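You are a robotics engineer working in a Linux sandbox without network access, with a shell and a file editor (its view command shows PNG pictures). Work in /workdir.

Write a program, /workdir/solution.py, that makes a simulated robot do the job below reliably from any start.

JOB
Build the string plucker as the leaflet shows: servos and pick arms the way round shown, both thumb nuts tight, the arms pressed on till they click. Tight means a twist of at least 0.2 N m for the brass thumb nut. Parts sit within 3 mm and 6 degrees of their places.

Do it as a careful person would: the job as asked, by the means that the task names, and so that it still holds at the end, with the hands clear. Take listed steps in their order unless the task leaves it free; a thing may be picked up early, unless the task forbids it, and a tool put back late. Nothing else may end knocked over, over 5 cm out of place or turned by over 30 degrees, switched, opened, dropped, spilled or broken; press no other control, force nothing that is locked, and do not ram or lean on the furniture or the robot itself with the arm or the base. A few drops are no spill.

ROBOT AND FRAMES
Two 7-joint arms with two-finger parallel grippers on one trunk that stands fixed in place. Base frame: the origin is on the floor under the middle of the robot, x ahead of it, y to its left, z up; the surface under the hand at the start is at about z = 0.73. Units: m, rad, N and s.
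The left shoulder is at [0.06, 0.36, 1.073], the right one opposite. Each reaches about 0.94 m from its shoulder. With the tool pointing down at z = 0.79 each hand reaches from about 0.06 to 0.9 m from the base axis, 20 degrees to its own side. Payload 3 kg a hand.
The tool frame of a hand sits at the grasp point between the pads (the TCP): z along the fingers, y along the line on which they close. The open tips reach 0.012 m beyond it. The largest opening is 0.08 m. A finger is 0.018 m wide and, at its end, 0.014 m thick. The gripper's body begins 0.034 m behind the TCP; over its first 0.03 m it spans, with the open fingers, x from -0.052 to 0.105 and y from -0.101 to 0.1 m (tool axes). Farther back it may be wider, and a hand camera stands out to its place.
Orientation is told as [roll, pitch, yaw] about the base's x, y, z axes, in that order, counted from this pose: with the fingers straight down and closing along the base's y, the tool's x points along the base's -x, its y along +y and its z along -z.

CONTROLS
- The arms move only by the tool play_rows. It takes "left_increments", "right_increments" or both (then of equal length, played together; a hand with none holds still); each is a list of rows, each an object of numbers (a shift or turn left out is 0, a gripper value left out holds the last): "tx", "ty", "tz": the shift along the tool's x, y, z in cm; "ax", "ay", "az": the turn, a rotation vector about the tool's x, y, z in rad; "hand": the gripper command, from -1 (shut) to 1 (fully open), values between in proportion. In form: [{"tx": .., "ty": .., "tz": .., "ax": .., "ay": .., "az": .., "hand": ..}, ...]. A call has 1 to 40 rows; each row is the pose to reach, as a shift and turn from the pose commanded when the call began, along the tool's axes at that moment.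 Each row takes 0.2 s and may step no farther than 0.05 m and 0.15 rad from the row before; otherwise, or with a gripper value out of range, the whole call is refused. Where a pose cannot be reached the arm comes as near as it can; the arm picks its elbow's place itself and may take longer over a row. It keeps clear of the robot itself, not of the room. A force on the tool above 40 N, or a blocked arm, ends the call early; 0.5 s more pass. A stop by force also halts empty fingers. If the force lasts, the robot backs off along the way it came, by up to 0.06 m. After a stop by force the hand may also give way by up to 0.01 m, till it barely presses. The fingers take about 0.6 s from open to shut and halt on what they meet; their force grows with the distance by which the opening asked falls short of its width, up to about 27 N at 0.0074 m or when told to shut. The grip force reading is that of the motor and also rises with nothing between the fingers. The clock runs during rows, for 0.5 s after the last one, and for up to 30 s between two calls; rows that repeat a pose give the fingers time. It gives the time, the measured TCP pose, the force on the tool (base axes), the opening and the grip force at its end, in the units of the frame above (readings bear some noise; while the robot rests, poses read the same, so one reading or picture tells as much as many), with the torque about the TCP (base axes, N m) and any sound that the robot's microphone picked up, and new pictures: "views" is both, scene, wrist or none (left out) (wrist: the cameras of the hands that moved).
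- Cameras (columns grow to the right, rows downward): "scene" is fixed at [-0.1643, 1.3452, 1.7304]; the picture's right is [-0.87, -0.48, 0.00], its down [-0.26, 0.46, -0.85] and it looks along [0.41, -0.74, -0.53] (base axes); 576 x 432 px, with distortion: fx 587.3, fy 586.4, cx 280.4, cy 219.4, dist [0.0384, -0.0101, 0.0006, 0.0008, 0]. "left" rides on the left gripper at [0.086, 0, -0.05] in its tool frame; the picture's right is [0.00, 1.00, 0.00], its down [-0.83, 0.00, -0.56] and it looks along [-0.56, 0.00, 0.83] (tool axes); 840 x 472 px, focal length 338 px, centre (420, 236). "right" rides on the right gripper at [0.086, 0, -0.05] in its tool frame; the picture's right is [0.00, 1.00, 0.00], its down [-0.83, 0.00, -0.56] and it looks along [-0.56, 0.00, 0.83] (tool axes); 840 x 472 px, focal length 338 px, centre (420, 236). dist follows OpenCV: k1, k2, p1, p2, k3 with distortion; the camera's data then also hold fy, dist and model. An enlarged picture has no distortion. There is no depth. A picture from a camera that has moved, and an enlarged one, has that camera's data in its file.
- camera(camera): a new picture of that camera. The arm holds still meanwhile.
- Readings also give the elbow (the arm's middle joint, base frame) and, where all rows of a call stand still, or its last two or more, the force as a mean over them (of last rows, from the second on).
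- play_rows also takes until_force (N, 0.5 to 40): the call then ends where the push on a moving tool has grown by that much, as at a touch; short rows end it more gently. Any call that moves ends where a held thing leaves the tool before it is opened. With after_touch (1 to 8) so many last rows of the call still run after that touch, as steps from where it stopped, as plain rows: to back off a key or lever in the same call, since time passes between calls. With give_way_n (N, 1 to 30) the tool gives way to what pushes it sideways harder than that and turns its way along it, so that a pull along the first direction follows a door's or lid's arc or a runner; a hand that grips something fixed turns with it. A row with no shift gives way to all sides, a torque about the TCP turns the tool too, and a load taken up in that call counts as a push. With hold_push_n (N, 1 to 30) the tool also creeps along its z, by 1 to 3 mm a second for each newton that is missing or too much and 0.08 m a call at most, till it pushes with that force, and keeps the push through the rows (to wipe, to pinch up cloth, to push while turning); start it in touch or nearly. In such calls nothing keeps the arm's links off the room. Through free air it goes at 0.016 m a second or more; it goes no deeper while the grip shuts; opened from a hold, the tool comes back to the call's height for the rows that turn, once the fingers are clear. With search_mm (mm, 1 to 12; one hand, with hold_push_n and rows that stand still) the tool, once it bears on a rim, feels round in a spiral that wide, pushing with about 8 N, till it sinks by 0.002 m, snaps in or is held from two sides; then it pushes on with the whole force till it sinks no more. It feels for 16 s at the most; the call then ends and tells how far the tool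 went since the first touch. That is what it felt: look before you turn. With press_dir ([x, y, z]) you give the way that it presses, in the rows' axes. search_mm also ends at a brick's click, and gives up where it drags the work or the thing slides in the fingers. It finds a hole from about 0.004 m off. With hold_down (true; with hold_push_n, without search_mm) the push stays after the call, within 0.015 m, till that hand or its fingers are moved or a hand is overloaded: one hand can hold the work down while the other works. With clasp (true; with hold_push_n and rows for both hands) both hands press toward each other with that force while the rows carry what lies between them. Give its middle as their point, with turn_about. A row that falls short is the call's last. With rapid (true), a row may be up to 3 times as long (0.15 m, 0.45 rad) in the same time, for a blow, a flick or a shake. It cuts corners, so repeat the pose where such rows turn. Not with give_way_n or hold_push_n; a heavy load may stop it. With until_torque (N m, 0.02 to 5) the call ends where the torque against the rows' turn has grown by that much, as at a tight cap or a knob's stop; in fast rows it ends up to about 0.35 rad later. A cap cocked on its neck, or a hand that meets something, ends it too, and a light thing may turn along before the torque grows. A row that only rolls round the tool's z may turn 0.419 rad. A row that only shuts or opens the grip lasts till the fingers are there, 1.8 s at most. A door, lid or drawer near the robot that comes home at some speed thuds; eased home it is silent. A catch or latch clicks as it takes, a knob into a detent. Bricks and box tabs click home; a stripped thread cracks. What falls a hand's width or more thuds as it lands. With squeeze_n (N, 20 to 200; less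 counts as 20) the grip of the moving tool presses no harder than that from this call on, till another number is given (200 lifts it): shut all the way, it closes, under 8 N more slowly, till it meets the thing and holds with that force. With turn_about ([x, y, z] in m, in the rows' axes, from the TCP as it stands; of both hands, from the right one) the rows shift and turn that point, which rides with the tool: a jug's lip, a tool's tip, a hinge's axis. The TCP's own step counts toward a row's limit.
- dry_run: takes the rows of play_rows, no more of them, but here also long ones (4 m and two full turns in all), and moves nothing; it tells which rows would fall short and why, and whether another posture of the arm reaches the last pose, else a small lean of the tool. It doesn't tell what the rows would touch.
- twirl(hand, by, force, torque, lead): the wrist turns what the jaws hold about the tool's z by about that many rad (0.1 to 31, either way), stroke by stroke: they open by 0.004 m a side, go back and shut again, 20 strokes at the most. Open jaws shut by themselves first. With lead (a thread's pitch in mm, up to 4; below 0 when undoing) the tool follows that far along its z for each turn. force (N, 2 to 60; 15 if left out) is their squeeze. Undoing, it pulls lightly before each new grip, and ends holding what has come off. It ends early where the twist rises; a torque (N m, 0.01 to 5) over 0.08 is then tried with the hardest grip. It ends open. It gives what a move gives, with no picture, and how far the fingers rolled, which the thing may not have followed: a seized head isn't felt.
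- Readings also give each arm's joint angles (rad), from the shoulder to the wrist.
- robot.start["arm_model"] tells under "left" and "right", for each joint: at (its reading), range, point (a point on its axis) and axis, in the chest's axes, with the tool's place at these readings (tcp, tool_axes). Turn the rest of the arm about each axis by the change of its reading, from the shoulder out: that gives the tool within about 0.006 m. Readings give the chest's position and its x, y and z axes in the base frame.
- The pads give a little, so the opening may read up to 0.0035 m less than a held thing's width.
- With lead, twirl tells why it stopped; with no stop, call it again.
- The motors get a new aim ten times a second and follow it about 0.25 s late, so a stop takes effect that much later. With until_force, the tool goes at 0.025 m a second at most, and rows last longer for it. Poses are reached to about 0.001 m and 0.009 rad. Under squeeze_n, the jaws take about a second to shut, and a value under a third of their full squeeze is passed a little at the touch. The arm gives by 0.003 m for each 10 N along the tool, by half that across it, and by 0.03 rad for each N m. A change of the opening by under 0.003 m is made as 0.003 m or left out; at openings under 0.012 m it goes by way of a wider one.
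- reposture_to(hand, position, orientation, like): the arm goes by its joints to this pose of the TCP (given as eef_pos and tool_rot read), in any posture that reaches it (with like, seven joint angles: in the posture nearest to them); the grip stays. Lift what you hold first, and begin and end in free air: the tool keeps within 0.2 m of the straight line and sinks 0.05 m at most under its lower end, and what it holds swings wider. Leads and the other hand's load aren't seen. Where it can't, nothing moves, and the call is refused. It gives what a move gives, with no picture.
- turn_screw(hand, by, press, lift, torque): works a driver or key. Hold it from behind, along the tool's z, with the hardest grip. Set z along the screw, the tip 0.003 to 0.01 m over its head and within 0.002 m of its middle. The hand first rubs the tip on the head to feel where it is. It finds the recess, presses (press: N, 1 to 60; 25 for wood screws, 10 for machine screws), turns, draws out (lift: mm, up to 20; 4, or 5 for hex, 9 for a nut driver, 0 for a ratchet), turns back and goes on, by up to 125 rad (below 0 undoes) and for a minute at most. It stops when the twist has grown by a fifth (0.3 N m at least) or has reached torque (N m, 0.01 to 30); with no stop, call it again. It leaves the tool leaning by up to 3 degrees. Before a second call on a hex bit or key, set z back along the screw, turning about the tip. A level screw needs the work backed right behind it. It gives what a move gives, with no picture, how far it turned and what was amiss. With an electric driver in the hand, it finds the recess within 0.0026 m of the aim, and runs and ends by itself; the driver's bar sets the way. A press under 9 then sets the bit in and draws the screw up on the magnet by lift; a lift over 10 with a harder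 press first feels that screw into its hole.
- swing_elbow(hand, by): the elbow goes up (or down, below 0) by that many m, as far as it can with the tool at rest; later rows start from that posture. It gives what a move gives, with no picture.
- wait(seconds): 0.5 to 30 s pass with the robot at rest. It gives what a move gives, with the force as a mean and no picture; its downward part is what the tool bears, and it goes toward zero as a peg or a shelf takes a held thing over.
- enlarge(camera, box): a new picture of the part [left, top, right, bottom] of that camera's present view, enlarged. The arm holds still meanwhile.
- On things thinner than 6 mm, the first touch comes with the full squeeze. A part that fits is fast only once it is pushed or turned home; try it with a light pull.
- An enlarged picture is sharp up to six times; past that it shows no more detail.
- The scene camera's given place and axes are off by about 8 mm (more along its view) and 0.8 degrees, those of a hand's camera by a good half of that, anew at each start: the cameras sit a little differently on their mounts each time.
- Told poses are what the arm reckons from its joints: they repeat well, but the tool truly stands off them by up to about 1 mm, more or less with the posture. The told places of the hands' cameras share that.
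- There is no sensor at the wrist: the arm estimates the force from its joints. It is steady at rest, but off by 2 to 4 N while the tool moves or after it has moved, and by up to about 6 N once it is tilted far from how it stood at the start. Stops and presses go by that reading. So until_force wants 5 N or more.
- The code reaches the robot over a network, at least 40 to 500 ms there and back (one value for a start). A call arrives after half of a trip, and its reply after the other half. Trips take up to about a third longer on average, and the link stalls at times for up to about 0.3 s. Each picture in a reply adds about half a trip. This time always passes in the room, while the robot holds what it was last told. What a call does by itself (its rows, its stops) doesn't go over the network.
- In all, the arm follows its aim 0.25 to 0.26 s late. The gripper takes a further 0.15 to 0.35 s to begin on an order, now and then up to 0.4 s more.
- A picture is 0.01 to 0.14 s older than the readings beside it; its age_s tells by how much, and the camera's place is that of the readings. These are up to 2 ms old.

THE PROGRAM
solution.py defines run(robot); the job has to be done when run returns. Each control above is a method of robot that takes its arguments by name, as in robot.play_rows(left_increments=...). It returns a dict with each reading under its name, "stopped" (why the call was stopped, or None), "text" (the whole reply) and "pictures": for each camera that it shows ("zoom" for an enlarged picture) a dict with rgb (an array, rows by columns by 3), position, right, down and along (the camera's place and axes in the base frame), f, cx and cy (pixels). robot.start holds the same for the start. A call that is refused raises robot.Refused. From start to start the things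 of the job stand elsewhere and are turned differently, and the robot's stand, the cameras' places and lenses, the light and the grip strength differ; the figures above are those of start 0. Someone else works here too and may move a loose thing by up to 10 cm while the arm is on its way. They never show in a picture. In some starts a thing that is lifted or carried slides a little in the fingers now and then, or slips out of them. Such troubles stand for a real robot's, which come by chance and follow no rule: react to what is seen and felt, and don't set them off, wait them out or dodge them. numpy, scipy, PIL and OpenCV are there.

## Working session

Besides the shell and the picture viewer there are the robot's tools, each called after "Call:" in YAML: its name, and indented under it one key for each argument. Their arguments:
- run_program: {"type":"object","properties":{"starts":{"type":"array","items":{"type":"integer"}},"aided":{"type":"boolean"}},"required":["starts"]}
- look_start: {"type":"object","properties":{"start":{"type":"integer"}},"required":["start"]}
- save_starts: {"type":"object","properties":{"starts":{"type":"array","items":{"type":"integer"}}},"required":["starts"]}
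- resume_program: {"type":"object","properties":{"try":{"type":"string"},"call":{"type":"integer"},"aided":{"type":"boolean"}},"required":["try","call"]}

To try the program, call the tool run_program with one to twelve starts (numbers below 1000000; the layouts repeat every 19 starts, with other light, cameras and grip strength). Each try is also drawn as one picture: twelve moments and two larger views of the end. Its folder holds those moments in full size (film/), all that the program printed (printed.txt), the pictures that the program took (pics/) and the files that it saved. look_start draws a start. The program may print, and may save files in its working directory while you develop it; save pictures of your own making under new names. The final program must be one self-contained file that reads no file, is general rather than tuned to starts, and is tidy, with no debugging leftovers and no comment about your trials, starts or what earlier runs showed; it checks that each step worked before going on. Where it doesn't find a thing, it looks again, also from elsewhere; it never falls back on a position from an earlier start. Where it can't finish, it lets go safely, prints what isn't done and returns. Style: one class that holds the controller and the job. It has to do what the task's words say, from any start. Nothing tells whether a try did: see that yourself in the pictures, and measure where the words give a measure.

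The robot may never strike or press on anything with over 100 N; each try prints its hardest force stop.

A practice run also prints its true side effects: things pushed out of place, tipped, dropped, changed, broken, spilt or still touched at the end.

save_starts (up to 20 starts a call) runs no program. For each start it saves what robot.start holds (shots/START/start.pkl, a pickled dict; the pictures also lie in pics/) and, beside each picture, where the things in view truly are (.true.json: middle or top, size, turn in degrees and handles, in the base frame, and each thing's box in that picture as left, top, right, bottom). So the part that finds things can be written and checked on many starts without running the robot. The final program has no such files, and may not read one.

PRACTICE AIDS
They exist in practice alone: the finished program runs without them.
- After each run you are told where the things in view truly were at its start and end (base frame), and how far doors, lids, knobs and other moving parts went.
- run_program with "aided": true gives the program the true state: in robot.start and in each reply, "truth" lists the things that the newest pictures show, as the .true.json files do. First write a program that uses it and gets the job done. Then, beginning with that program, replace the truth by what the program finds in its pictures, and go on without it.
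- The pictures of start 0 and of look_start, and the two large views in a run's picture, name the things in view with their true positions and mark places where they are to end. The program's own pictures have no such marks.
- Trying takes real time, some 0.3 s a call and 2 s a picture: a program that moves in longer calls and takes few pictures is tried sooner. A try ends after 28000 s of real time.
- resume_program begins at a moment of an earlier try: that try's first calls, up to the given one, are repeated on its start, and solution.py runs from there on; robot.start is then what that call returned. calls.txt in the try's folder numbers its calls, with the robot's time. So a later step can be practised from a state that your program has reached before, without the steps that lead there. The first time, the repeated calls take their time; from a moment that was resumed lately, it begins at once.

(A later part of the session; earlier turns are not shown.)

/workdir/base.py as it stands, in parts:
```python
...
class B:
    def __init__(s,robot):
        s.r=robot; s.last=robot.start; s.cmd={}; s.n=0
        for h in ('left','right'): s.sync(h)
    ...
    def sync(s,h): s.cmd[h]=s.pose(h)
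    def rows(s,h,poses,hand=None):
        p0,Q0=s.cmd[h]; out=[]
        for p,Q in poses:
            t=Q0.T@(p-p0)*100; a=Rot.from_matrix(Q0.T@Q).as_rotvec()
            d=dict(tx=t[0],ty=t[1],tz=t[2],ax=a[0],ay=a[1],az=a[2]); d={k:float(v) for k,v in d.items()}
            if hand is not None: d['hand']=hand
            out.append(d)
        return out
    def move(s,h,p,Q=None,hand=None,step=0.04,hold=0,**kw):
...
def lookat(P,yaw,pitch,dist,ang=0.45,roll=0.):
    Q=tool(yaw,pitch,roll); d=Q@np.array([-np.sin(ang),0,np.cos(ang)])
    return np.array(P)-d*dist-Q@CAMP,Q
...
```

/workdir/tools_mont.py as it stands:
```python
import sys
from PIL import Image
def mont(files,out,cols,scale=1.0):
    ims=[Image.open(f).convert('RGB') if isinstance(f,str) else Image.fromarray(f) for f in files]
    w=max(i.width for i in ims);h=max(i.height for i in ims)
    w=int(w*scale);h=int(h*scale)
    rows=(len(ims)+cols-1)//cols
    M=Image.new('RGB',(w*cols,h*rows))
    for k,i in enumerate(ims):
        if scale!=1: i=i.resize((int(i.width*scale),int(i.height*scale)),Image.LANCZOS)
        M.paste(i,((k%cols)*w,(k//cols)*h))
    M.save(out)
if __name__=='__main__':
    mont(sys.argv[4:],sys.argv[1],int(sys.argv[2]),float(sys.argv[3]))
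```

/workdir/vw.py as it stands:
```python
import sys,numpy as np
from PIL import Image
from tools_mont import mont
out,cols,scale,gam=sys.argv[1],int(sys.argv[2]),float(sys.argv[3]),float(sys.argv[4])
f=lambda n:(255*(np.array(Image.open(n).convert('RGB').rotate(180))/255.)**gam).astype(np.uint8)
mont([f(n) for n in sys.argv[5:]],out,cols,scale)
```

View /workdir/v/a.png

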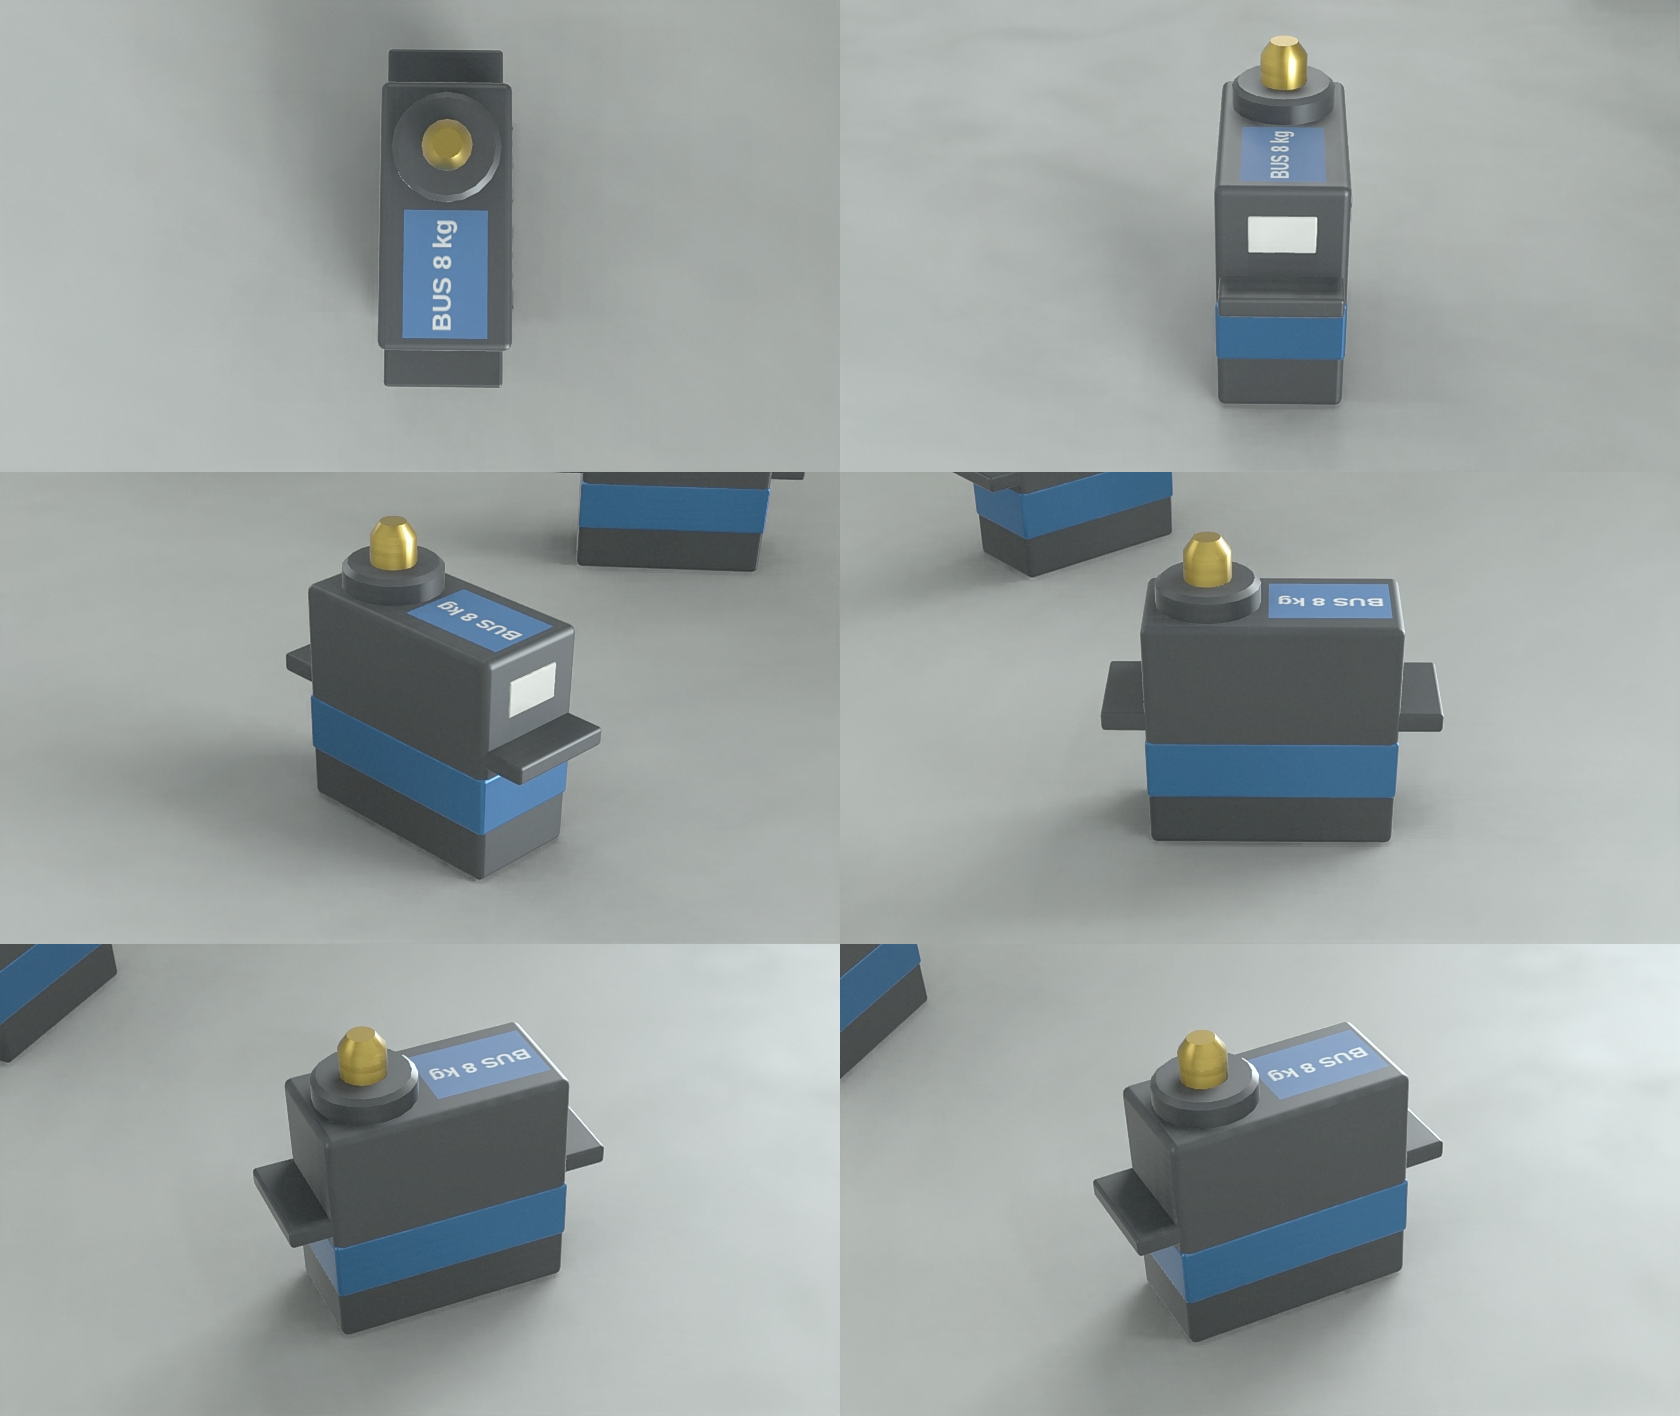

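View /workdir/v/b.png

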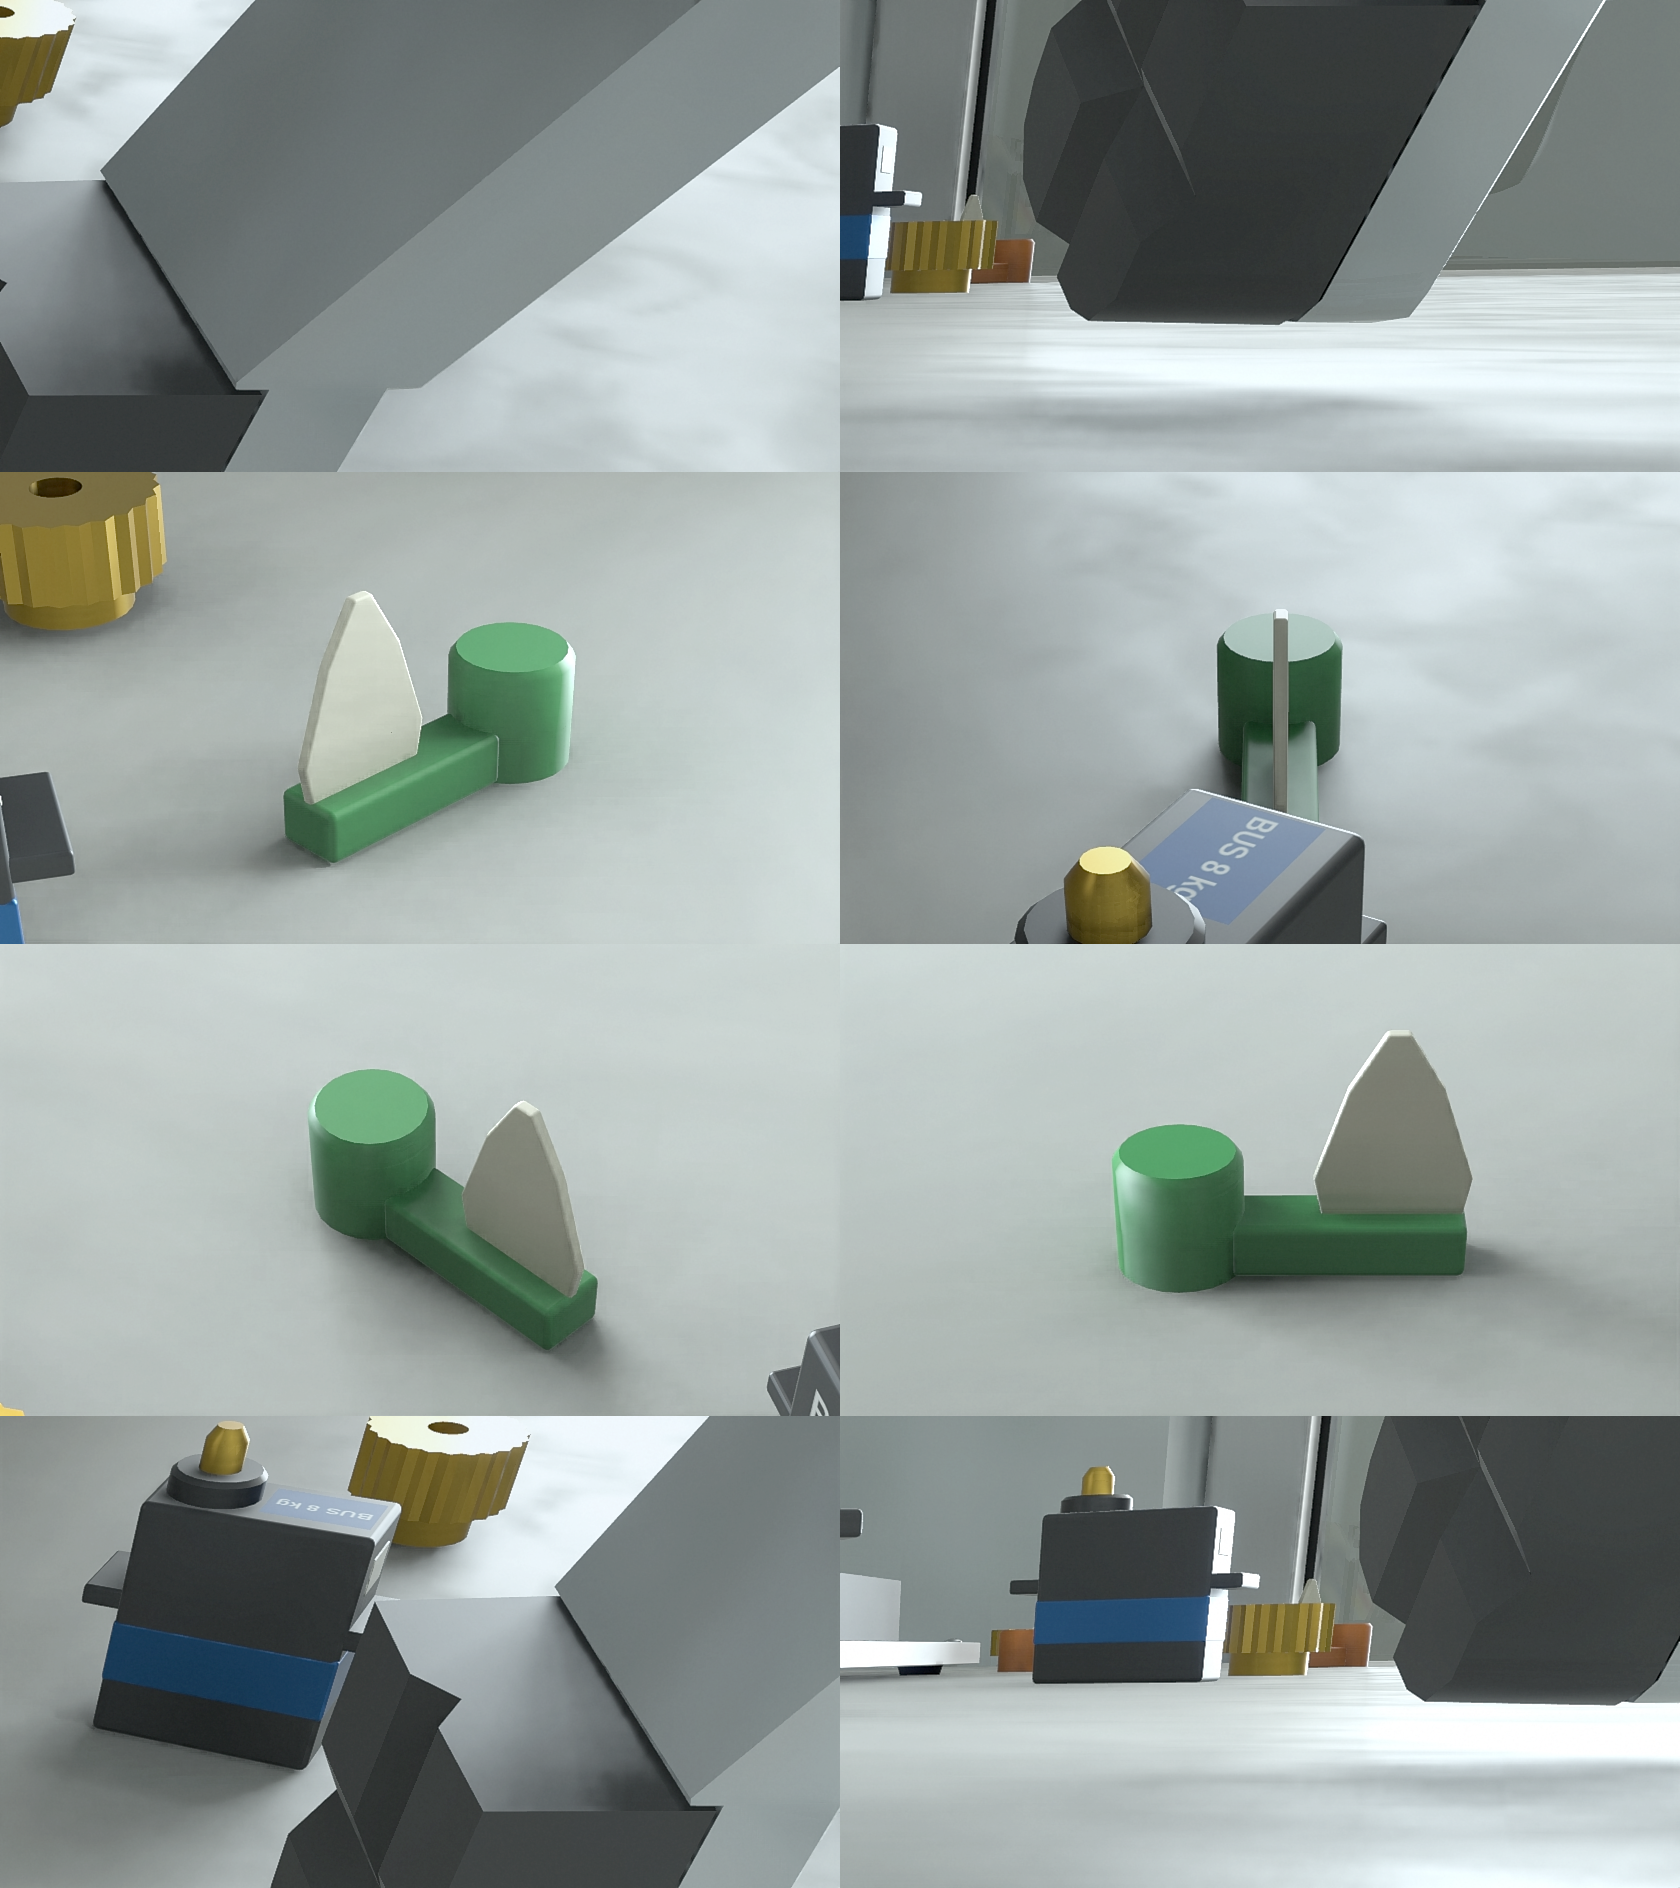

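View /workdir/v/c.png

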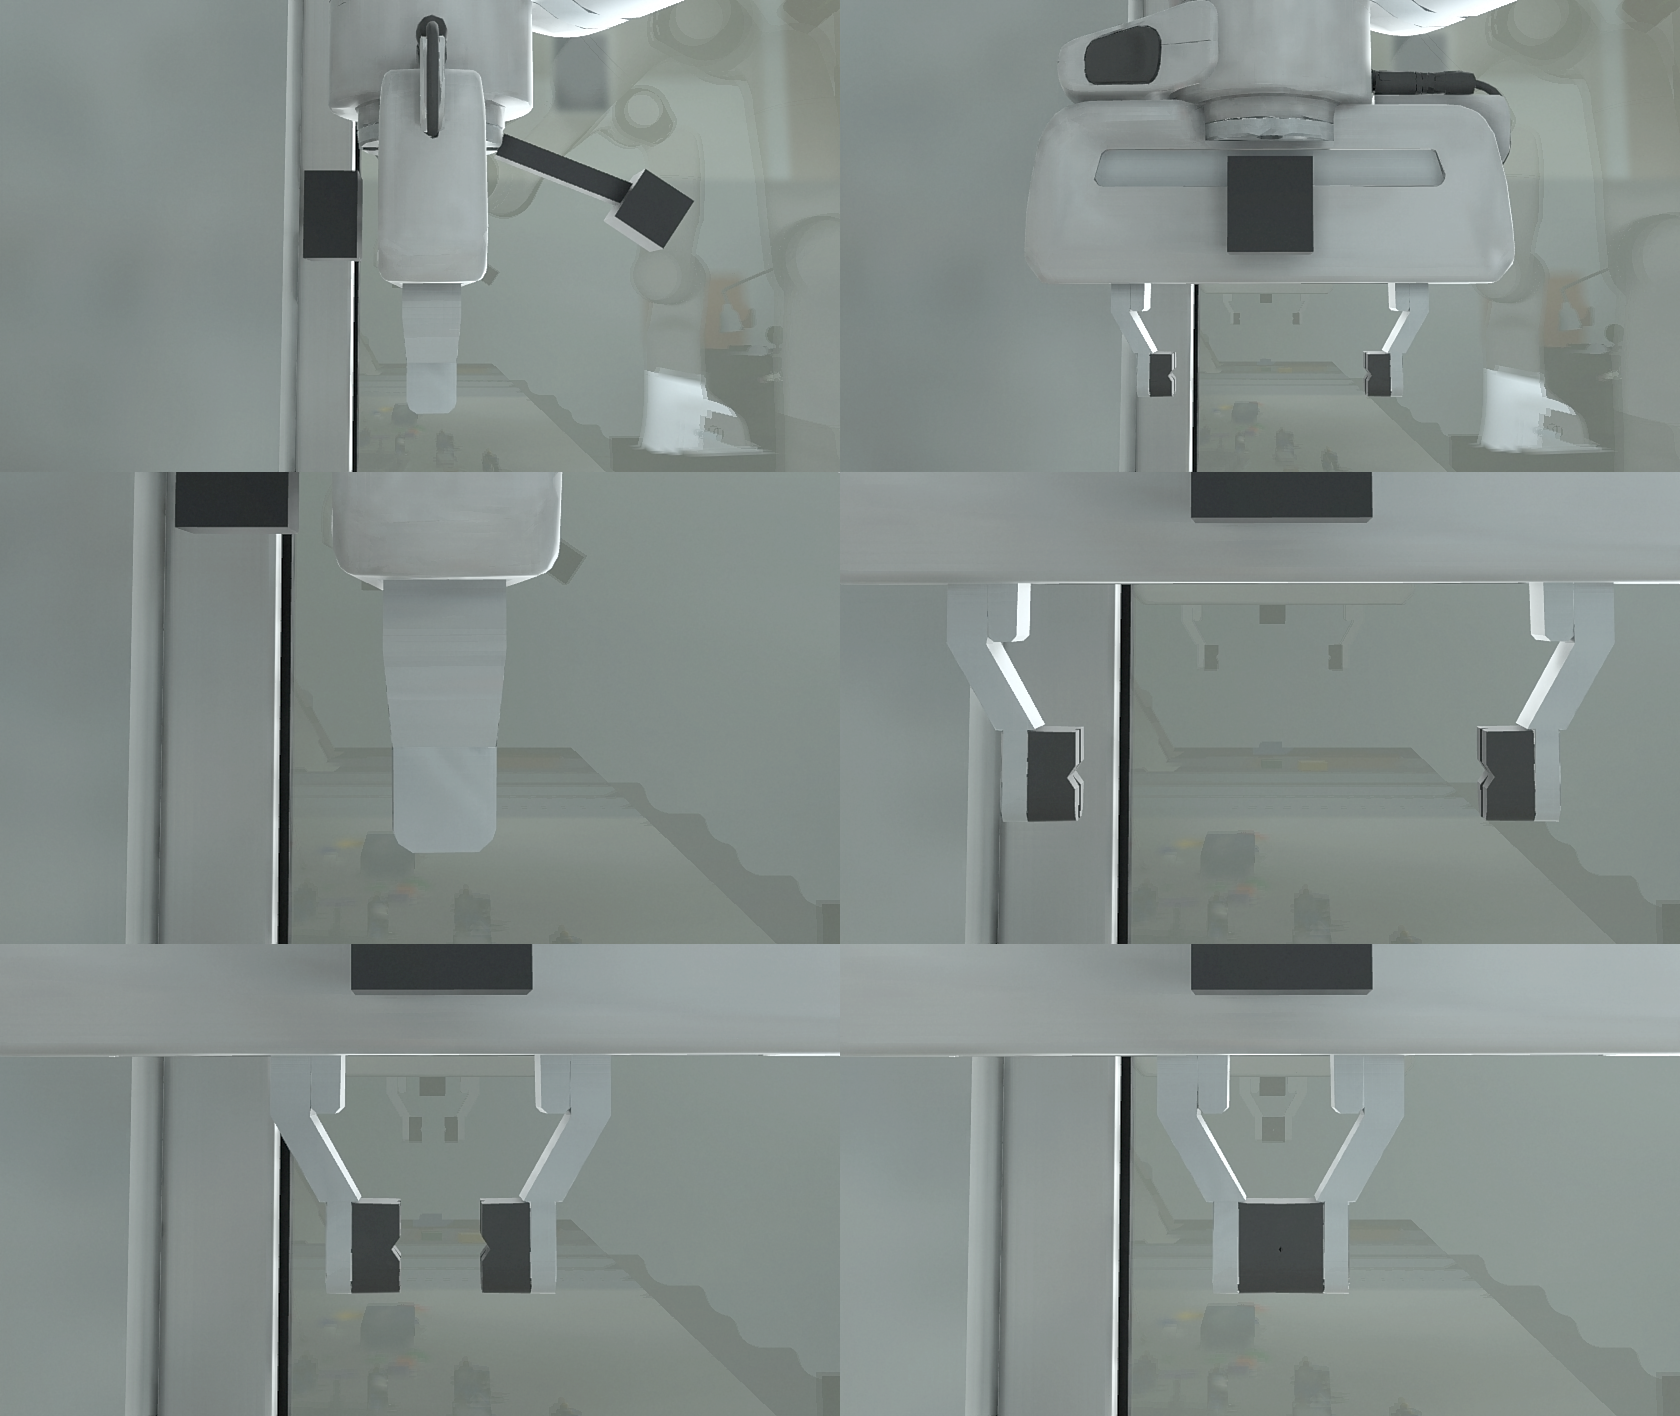

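```bash
cd /workdir; cat runs/005_start0/calls.txt | tail -32; d=runs/005_start0; python3 vw.py v/d.png 2 1 0.7 $d/leaf.png $d/leaf_??.png $d/pl0.png
```

```text
52 73.9 s enlarge
53 77.6 s play_rows
54 80.7 s play_rows
55 81.0 s camera
56 81.5 s enlarge
57 82.2 s enlarge
58 84.5 s play_rows
59 84.7 s camera
60 85.3 s enlarge
61 85.9 s enlarge
62 88.4 s play_rows
63 88.6 s camera
64 89.2 s enlarge
65 89.9 s enlarge
66 90.5 s enlarge
67 91.0 s enlarge
68 91.6 s enlarge
69 92.2 s enlarge
70 94.7 s play_rows
71 98.8 s play_rows
72 102.2 s play_rows
73 102.4 s enlarge
74 103.0 s enlarge
75 107.7 s play_rows
76 108.0 s enlarge
77 108.6 s enlarge
78 112.1 s play_rows
79 112.3 s enlarge
80 113.0 s enlarge
81 115.9 s play_rows
82 116.1 s enlarge
83 116.7 s enlarge
```

View /workdir/v/d.png

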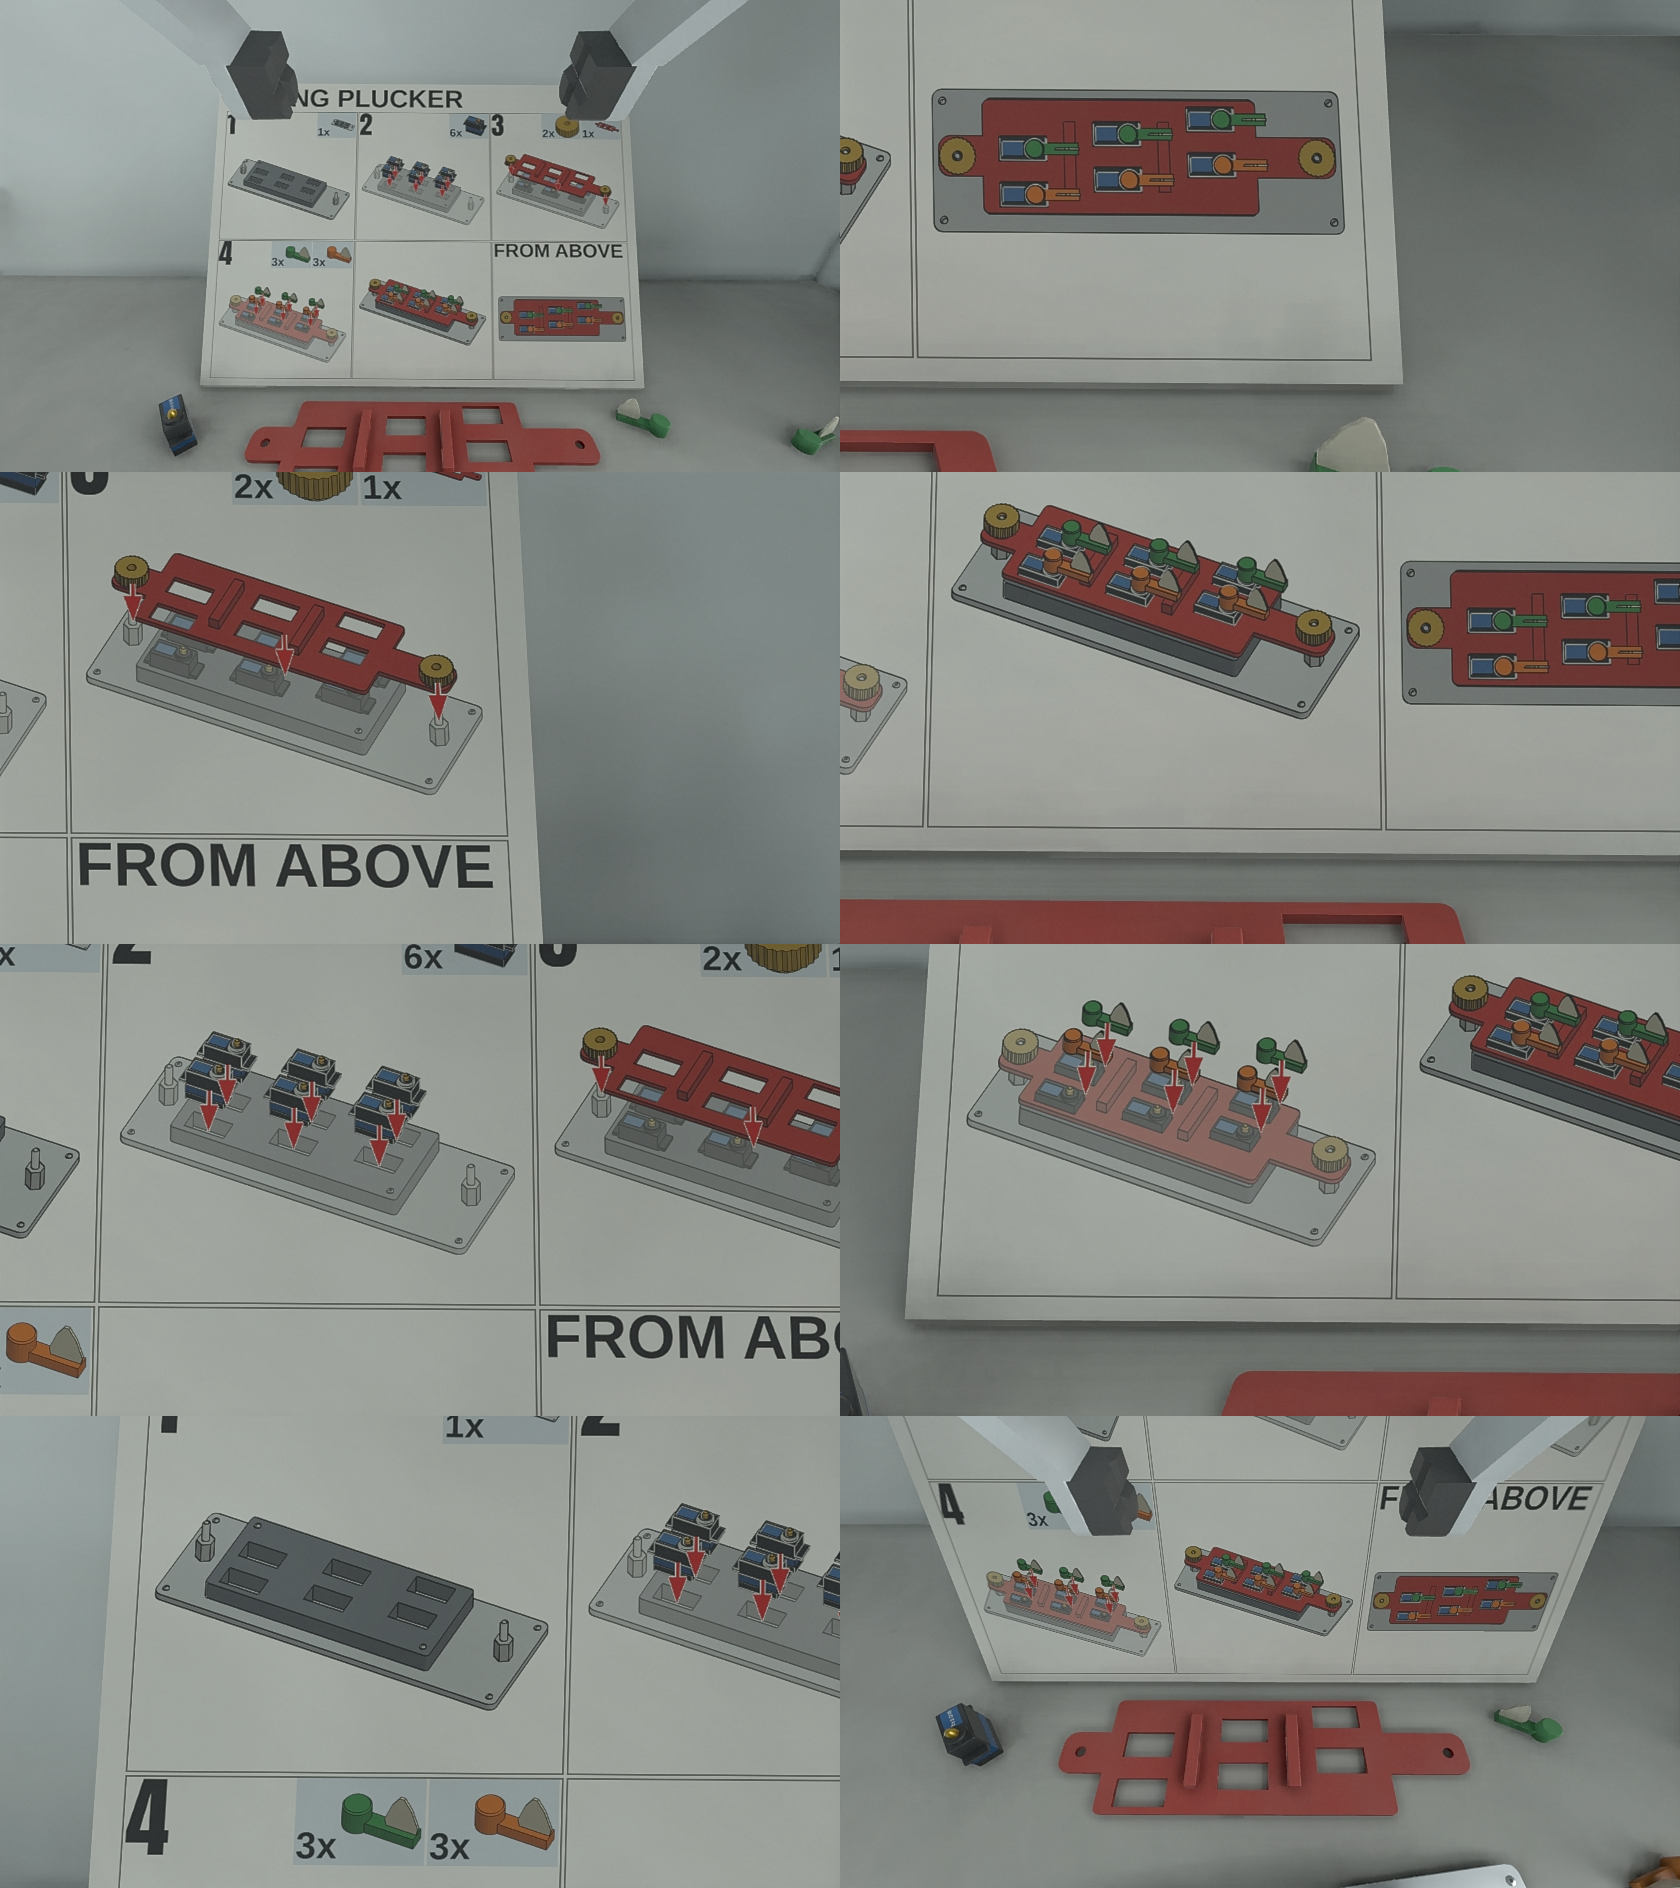

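```bash
cd /workdir; sed -n 22,45p runs/005_start0/calls.txt; cat > e3.py <<'E'
def run(robot):
    b=B(robot); print(robot.start['text'])
    r=robot.wait(seconds=0.5); b.last=r; b.sync('left'); print(r['text'])
    P=[0.511,0.398,0.749]
    p,Q=lookat(P,np.radians(42-180),-0.25,0.2,0.85)
    print(p)
    r=robot.dry_run(left_increments=b.rows('left',[(p,Q)])); print(r)
    r=b.move('left',p,Q,hold=3); print({k:v for k,v in r.items()})
E
sed -i 's/s.r=robot; s.last=robot.start;/s.r=robot; s.last=robot.start if "left_eef_pos" in robot.start else robot.wait(seconds=0.5);/' base.py
cat base.py e3.py > solution.py; python3 - <<'E'
import pickle
for n in ['sv3','sv4','sv5','arm0','arm1','arm2']:
    d=pickle.load(open(f'/workdir/runs/005_start0/{n}.pkl','rb'))['read']
    print(n,{k:v for k,v in d.items() if k.startswith('left')})
E
```

```text
22 34.6 s play_rows
23 34.9 s camera
24 37.0 s play_rows
25 39.7 s play_rows
26 40.0 s enlarge
27 42.8 s play_rows
28 43.0 s enlarge
29 45.9 s play_rows
30 46.2 s enlarge
31 49.1 s play_rows
32 49.3 s enlarge
33 51.3 s play_rows
34 51.5 s enlarge
35 52.9 s play_rows
36 53.1 s enlarge
37 54.6 s play_rows
38 55.8 s play_rows
39 56.0 s enlarge
40 56.7 s enlarge
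41 58.9 s play_rows
42 59.2 s enlarge
43 59.8 s enlarge
44 63.6 s play_rows
45 63.8 s enlarge
sv3 {'left_eef_pos': [0.4559, 0.4594, 0.8123], 'left_tool_rot': [0.002, -0.251, -0.841], 'left_wrist_force': [-1.5, -0.3, 0.7], 'left_mean force': [-1.5, -0.33, 0.62], 'left_wrist_torque': [0.09, -0.14, -0.06], 'left_opening': 0.08, 'left_gripper_force': 0.1, 'left_joint angles': [-0.054, 0.511, -0.496, 2.288, -2.126, -0.572, 0.895], 'left_elbow': [0.2749, 0.4109, 1.313], "left joints allow a turn about the tool's z of": [5.236, -1.047]}
sv4 {'left_eef_pos': [0.4862, 0.4601, 0.8209], 'left_tool_rot': [0.032, -0.117, -1.251], 'left_wrist_force': [-0.1, 1.9, -0.3], 'left_wrist_torque': [-0.14, -0.1, -0.05], 'left_opening': 0.08, 'left_gripper_force': 0.0, 'left_joint angles': [-0.278, 0.543, -0.061, 2.014, -2.862, -0.572, 1.328], 'left_elbow': [0.2841, 0.429, 1.3012], 'left hand out of reach, approached as far as the arm can': 'row 4 (row 4: joint 5, 6 at its end (1 is at the shoulder); short by 0.01 m and 0.122 rad)', "left joints allow a turn about the tool's z of": [4.887, -0.873]}
sv5 {'left_eef_pos': [0.4895, 0.4606, 0.8186], 'left_tool_rot': [0.042, -0.134, -1.32], 'left_wrist_force': [-1.2, 0.8, 0.7], 'left_wrist_torque': [-0.01, -0.08, -0.01], 'left_opening': 0.08, 'left_gripper_force': 0.1, 'left_joint angles': [-0.314, 0.557, -0.03, 1.998, -2.859, -0.574, 1.248], 'left_elbow': [0.2851, 0.4361, 1.2979], 'left hand out of reach, approached as far as the arm can': 'row 1 (row 1: joint 5, 6 at its end (1 is at the shoulder); short by 0.006 m and 0.07 rad)', "left joints allow a turn about the tool's z of": [4.887, -0.873]}
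arm0 {'left_eef_pos': [0.5045, 0.425, 0.8194], 'left_tool_rot': [0.021, -0.093, -1.061], 'left_wrist_force': [0.0, 0.3, 0.2], 'left_wrist_torque': [0.0, 0.02, -0.09], 'left_opening': 0.08, 'left_gripper_force': 0.0, 'left_joint angles': [-0.082, 0.565, -0.169, 1.979, -2.822, -0.579, 1.593], 'left_elbow': [0.2961, 0.3928, 1.296], 'left hand out of reach, approached as far as the arm can': 'row 2 (row 2: joint 5, 6 at its end (1 is at the shoulder); short by 0.018 m and 0.14 rad)', "left joints allow a turn about the tool's z of": [5.236, -0.524]}
arm1 {'left_eef_pos': [0.4642, 0.4954, 0.748], 'left_tool_rot': [0.026, -0.625, -1.082], 'left_wrist_force': [-0.2, 0.9, 1.1], 'left_wrist_torque': [0.04, 0.03, -0.12], 'left_opening': 0.08, 'left_gripper_force': 0.0, 'left_joint angles': [-1.059, 0.897, 0.356, 1.998, -2.494, -0.555, 0.661], 'left_elbow': [0.2299, 0.6028, 1.21], 'left hand out of reach, approached as far as the arm can': 'row 5 (row 5: joint 5, 6 at its end (1 is at the shoulder); short by 0.008 m and 0.035 rad)', "left joints allow a turn about the tool's z of": [4.538, -1.396]}
arm2 {'left_eef_pos': [0.3735, 0.1251, 0.8069], 'left_tool_rot': [-0.002, -0.255, -0.645], 'left_wrist_force': [0.5, 1.8, -0.8], 'left_mean force': [0.38, 1.48, -0.83], 'left_wrist_torque': [-0.05, -0.01, -0.05], 'left_opening': 0.08, 'left_gripper_force': 0.0, 'left_joint angles': [-0.834, 0.661, 1.155, 2.672, -1.756, 0.483, 1.225], 'left_elbow': [0.264, 0.4731, 1.3018], "left joints allow a turn about the tool's z of": [4.887, -0.873]}
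```

```bash
cd /workdir; cat > meas.py <<'E'
import numpy as np, cv2, pickle
from scipy.spatial.transform import Rotation as Rot
from scipy.spatial import ConvexHull
from scipy.optimize import least_squares
from PIL import Image
np.set_printoptions(precision=3,suppress=True,linewidth=200)
def Rz(a): return Rot.from_euler('z',a).as_matrix()
def load(f):
    c=pickle.load(open(f,'rb')); c['R0']=np.stack([c['right'],c['down'],c['along']],1)
    u,s,vt=np.linalg.svd(c['R0']); c['R0']=u@vt
    c['img']=cv2.GaussianBlur(np.sqrt(c['rgb'].astype(np.float32)+4),(0,0),0.8); return c
def cal(c,k): return c['position']+c['R0']@k[:3]*1e-3, c['R0']@Rot.from_rotvec(k[3:6]*1e-3).as_matrix(), c['f']*(1+(k[6]*1e-3 if len(k)>6 else 0))
def proj(c,k,P):
    p,R,f=cal(c,k); d=(P-p)@R
    return d[:,:2]/d[:,2:]*f+[c['cx']-0.5,c['cy']-0.5]
def back(c,k,uv,z):
    p,R,f=cal(c,k); d=np.c_[(np.atleast_2d(uv)-[c['cx']-.5,c['cy']-.5])/f,np.ones(len(np.atleast_2d(uv)))]@R.T
    return p+d*((z-p[2])/d[:,2:])
def search(c,uv,n,rad):
    s=np.arange(-rad-1,rad+1.01,0.5); t=np.c_[-n[:,1],n[:,0]]
    pr=0
    for o in(-2,0,2):
        q=(uv[:,None]+n[:,None]*s[None,:,None]+o*t[:,None]).astype(np.float32)
        pr=pr+cv2.remap(c['img'],q[...,0],q[...,1],cv2.INTER_LINEAR,borderMode=cv2.BORDER_REPLICATE)/3
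    g=np.linalg.norm(pr[:,2:]-pr[:,:-2],axis=2); s=s[1:-1]
    i=np.argmax(g[:,1:-1],1)+1; r=np.arange(len(i)); a,b,d=g[r,i-1],g[r,i],g[r,i+1]
    off=s[i]+0.5*0.5*(a-d)/np.minimum(a-2*b+d,-1e-6)
    ok=(b>=a)&(b>=d)&(b>0.15)&(uv[:,0]>4)&(uv[:,0]<835)&(uv[:,1]>4)&(uv[:,1]<467)
    return uv+n*off[:,None],ok
def seg(a,b,n=8,m=0.15):
    t=np.linspace(m,1-m,n)[:,None]; a=np.array(a,float);b=np.array(b,float)
    return a+(b-a)*t,np.tile((b-a)/np.linalg.norm(b-a),(n,1))
def rect(x,y,l,w,z,n=8,m=0.15):
    c=[(x-l/2,y-w/2,z),(x+l/2,y-w/2,z),(x+l/2,y+w/2,z),(x-l/2,y+w/2,z)]
    return [seg(c[i],c[(i+1)%4],n,m) for i in range(4)]
def circ(x,y,r,z,n=24):
    a=np.arange(n)*2*np.pi/n
    return [(np.c_[x+r*np.cos(a),y+r*np.sin(a),np.full(n,z)],np.c_[-np.sin(a),np.cos(a),0*a])]
def cat(L): return np.concatenate([l[0] for l in L]),np.concatenate([l[1] for l in L])
def fit(cams,fun,x0,sig,rads):
    x=x0.copy()
    for rad in rads:
        obs=[]
        for c in cams:
            k,P,T=fun(x,c); uv=proj(c,k,P); t=proj(c,k,P+T*1e-4)-uv; t/=np.linalg.norm(t,axis=1)[:,None]; n=np.c_[t[:,1],-t[:,0]]
            sc=c['f']/np.linalg.norm(P.mean(0)-c['position'])*1e-3
            q,ok=search(c,uv,n,max(2,np.ceil(rad*sc))); obs.append((q,n,ok,sc))
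        def res(x,split=False):
            out=[]
            for c,(q,n,ok,sc) in zip(cams,obs):
                k,P,T=fun(x,c); out.append((((proj(c,k,P)-q)*n).sum(1)/sc)[ok])
            return out if split else np.concatenate(out+[(x-x0)/sig*0.1])
        x=least_squares(res,x,loss='cauchy',f_scale=rad/6,x_scale='jac',diff_step=None).x
    print('res mm',[ (len(r),round(float(np.median(abs(r))),3)) for r in res(x,True)])
    return x
def draw(c,k,P,g=0.6):
    im=(255*(c['rgb']/255.)**g).astype(np.uint8).copy()
    for u in proj(c,k,P): cv2.circle(im,tuple(int(v) for v in np.round(u*16)),12,(255,0,255),-1,cv2.LINE_AA,4)
    return im[::-1,::-1]
E
cat > m1.py <<'E'
from meas import *
from tools_mont import mont
d='runs/005_start0/'
c=load('runs/002_start0/frame.pkl'); k=np.zeros(6)
for u in [(1156,187),(1152,230),(1249,173),(1249,214),(1341,160),(1344,200)]:
    P=back(c,k,[839-(u[0]-840),471-u[1]],0.754)[0]; print(Rz(np.radians(83))@(P-[0.645,0.105,0.73])*1000)
import glob
cams=[load(f) for f in sorted(glob.glob(d+'fr*.pkl'))]
mont([c['rgb'][::-1,::-1] for c in cams],'v/a.png',3,0.7)
E
python3 m1.py
```

```text
[-75.839   9.146  24.   ]
[-75.922 -22.968  24.   ]
[-9.727 19.716 24.   ]
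[ -9.643 -11.759  24.   ]
[57.338 29.752 24.   ]
[57.04  -1.731 24.   ]
```

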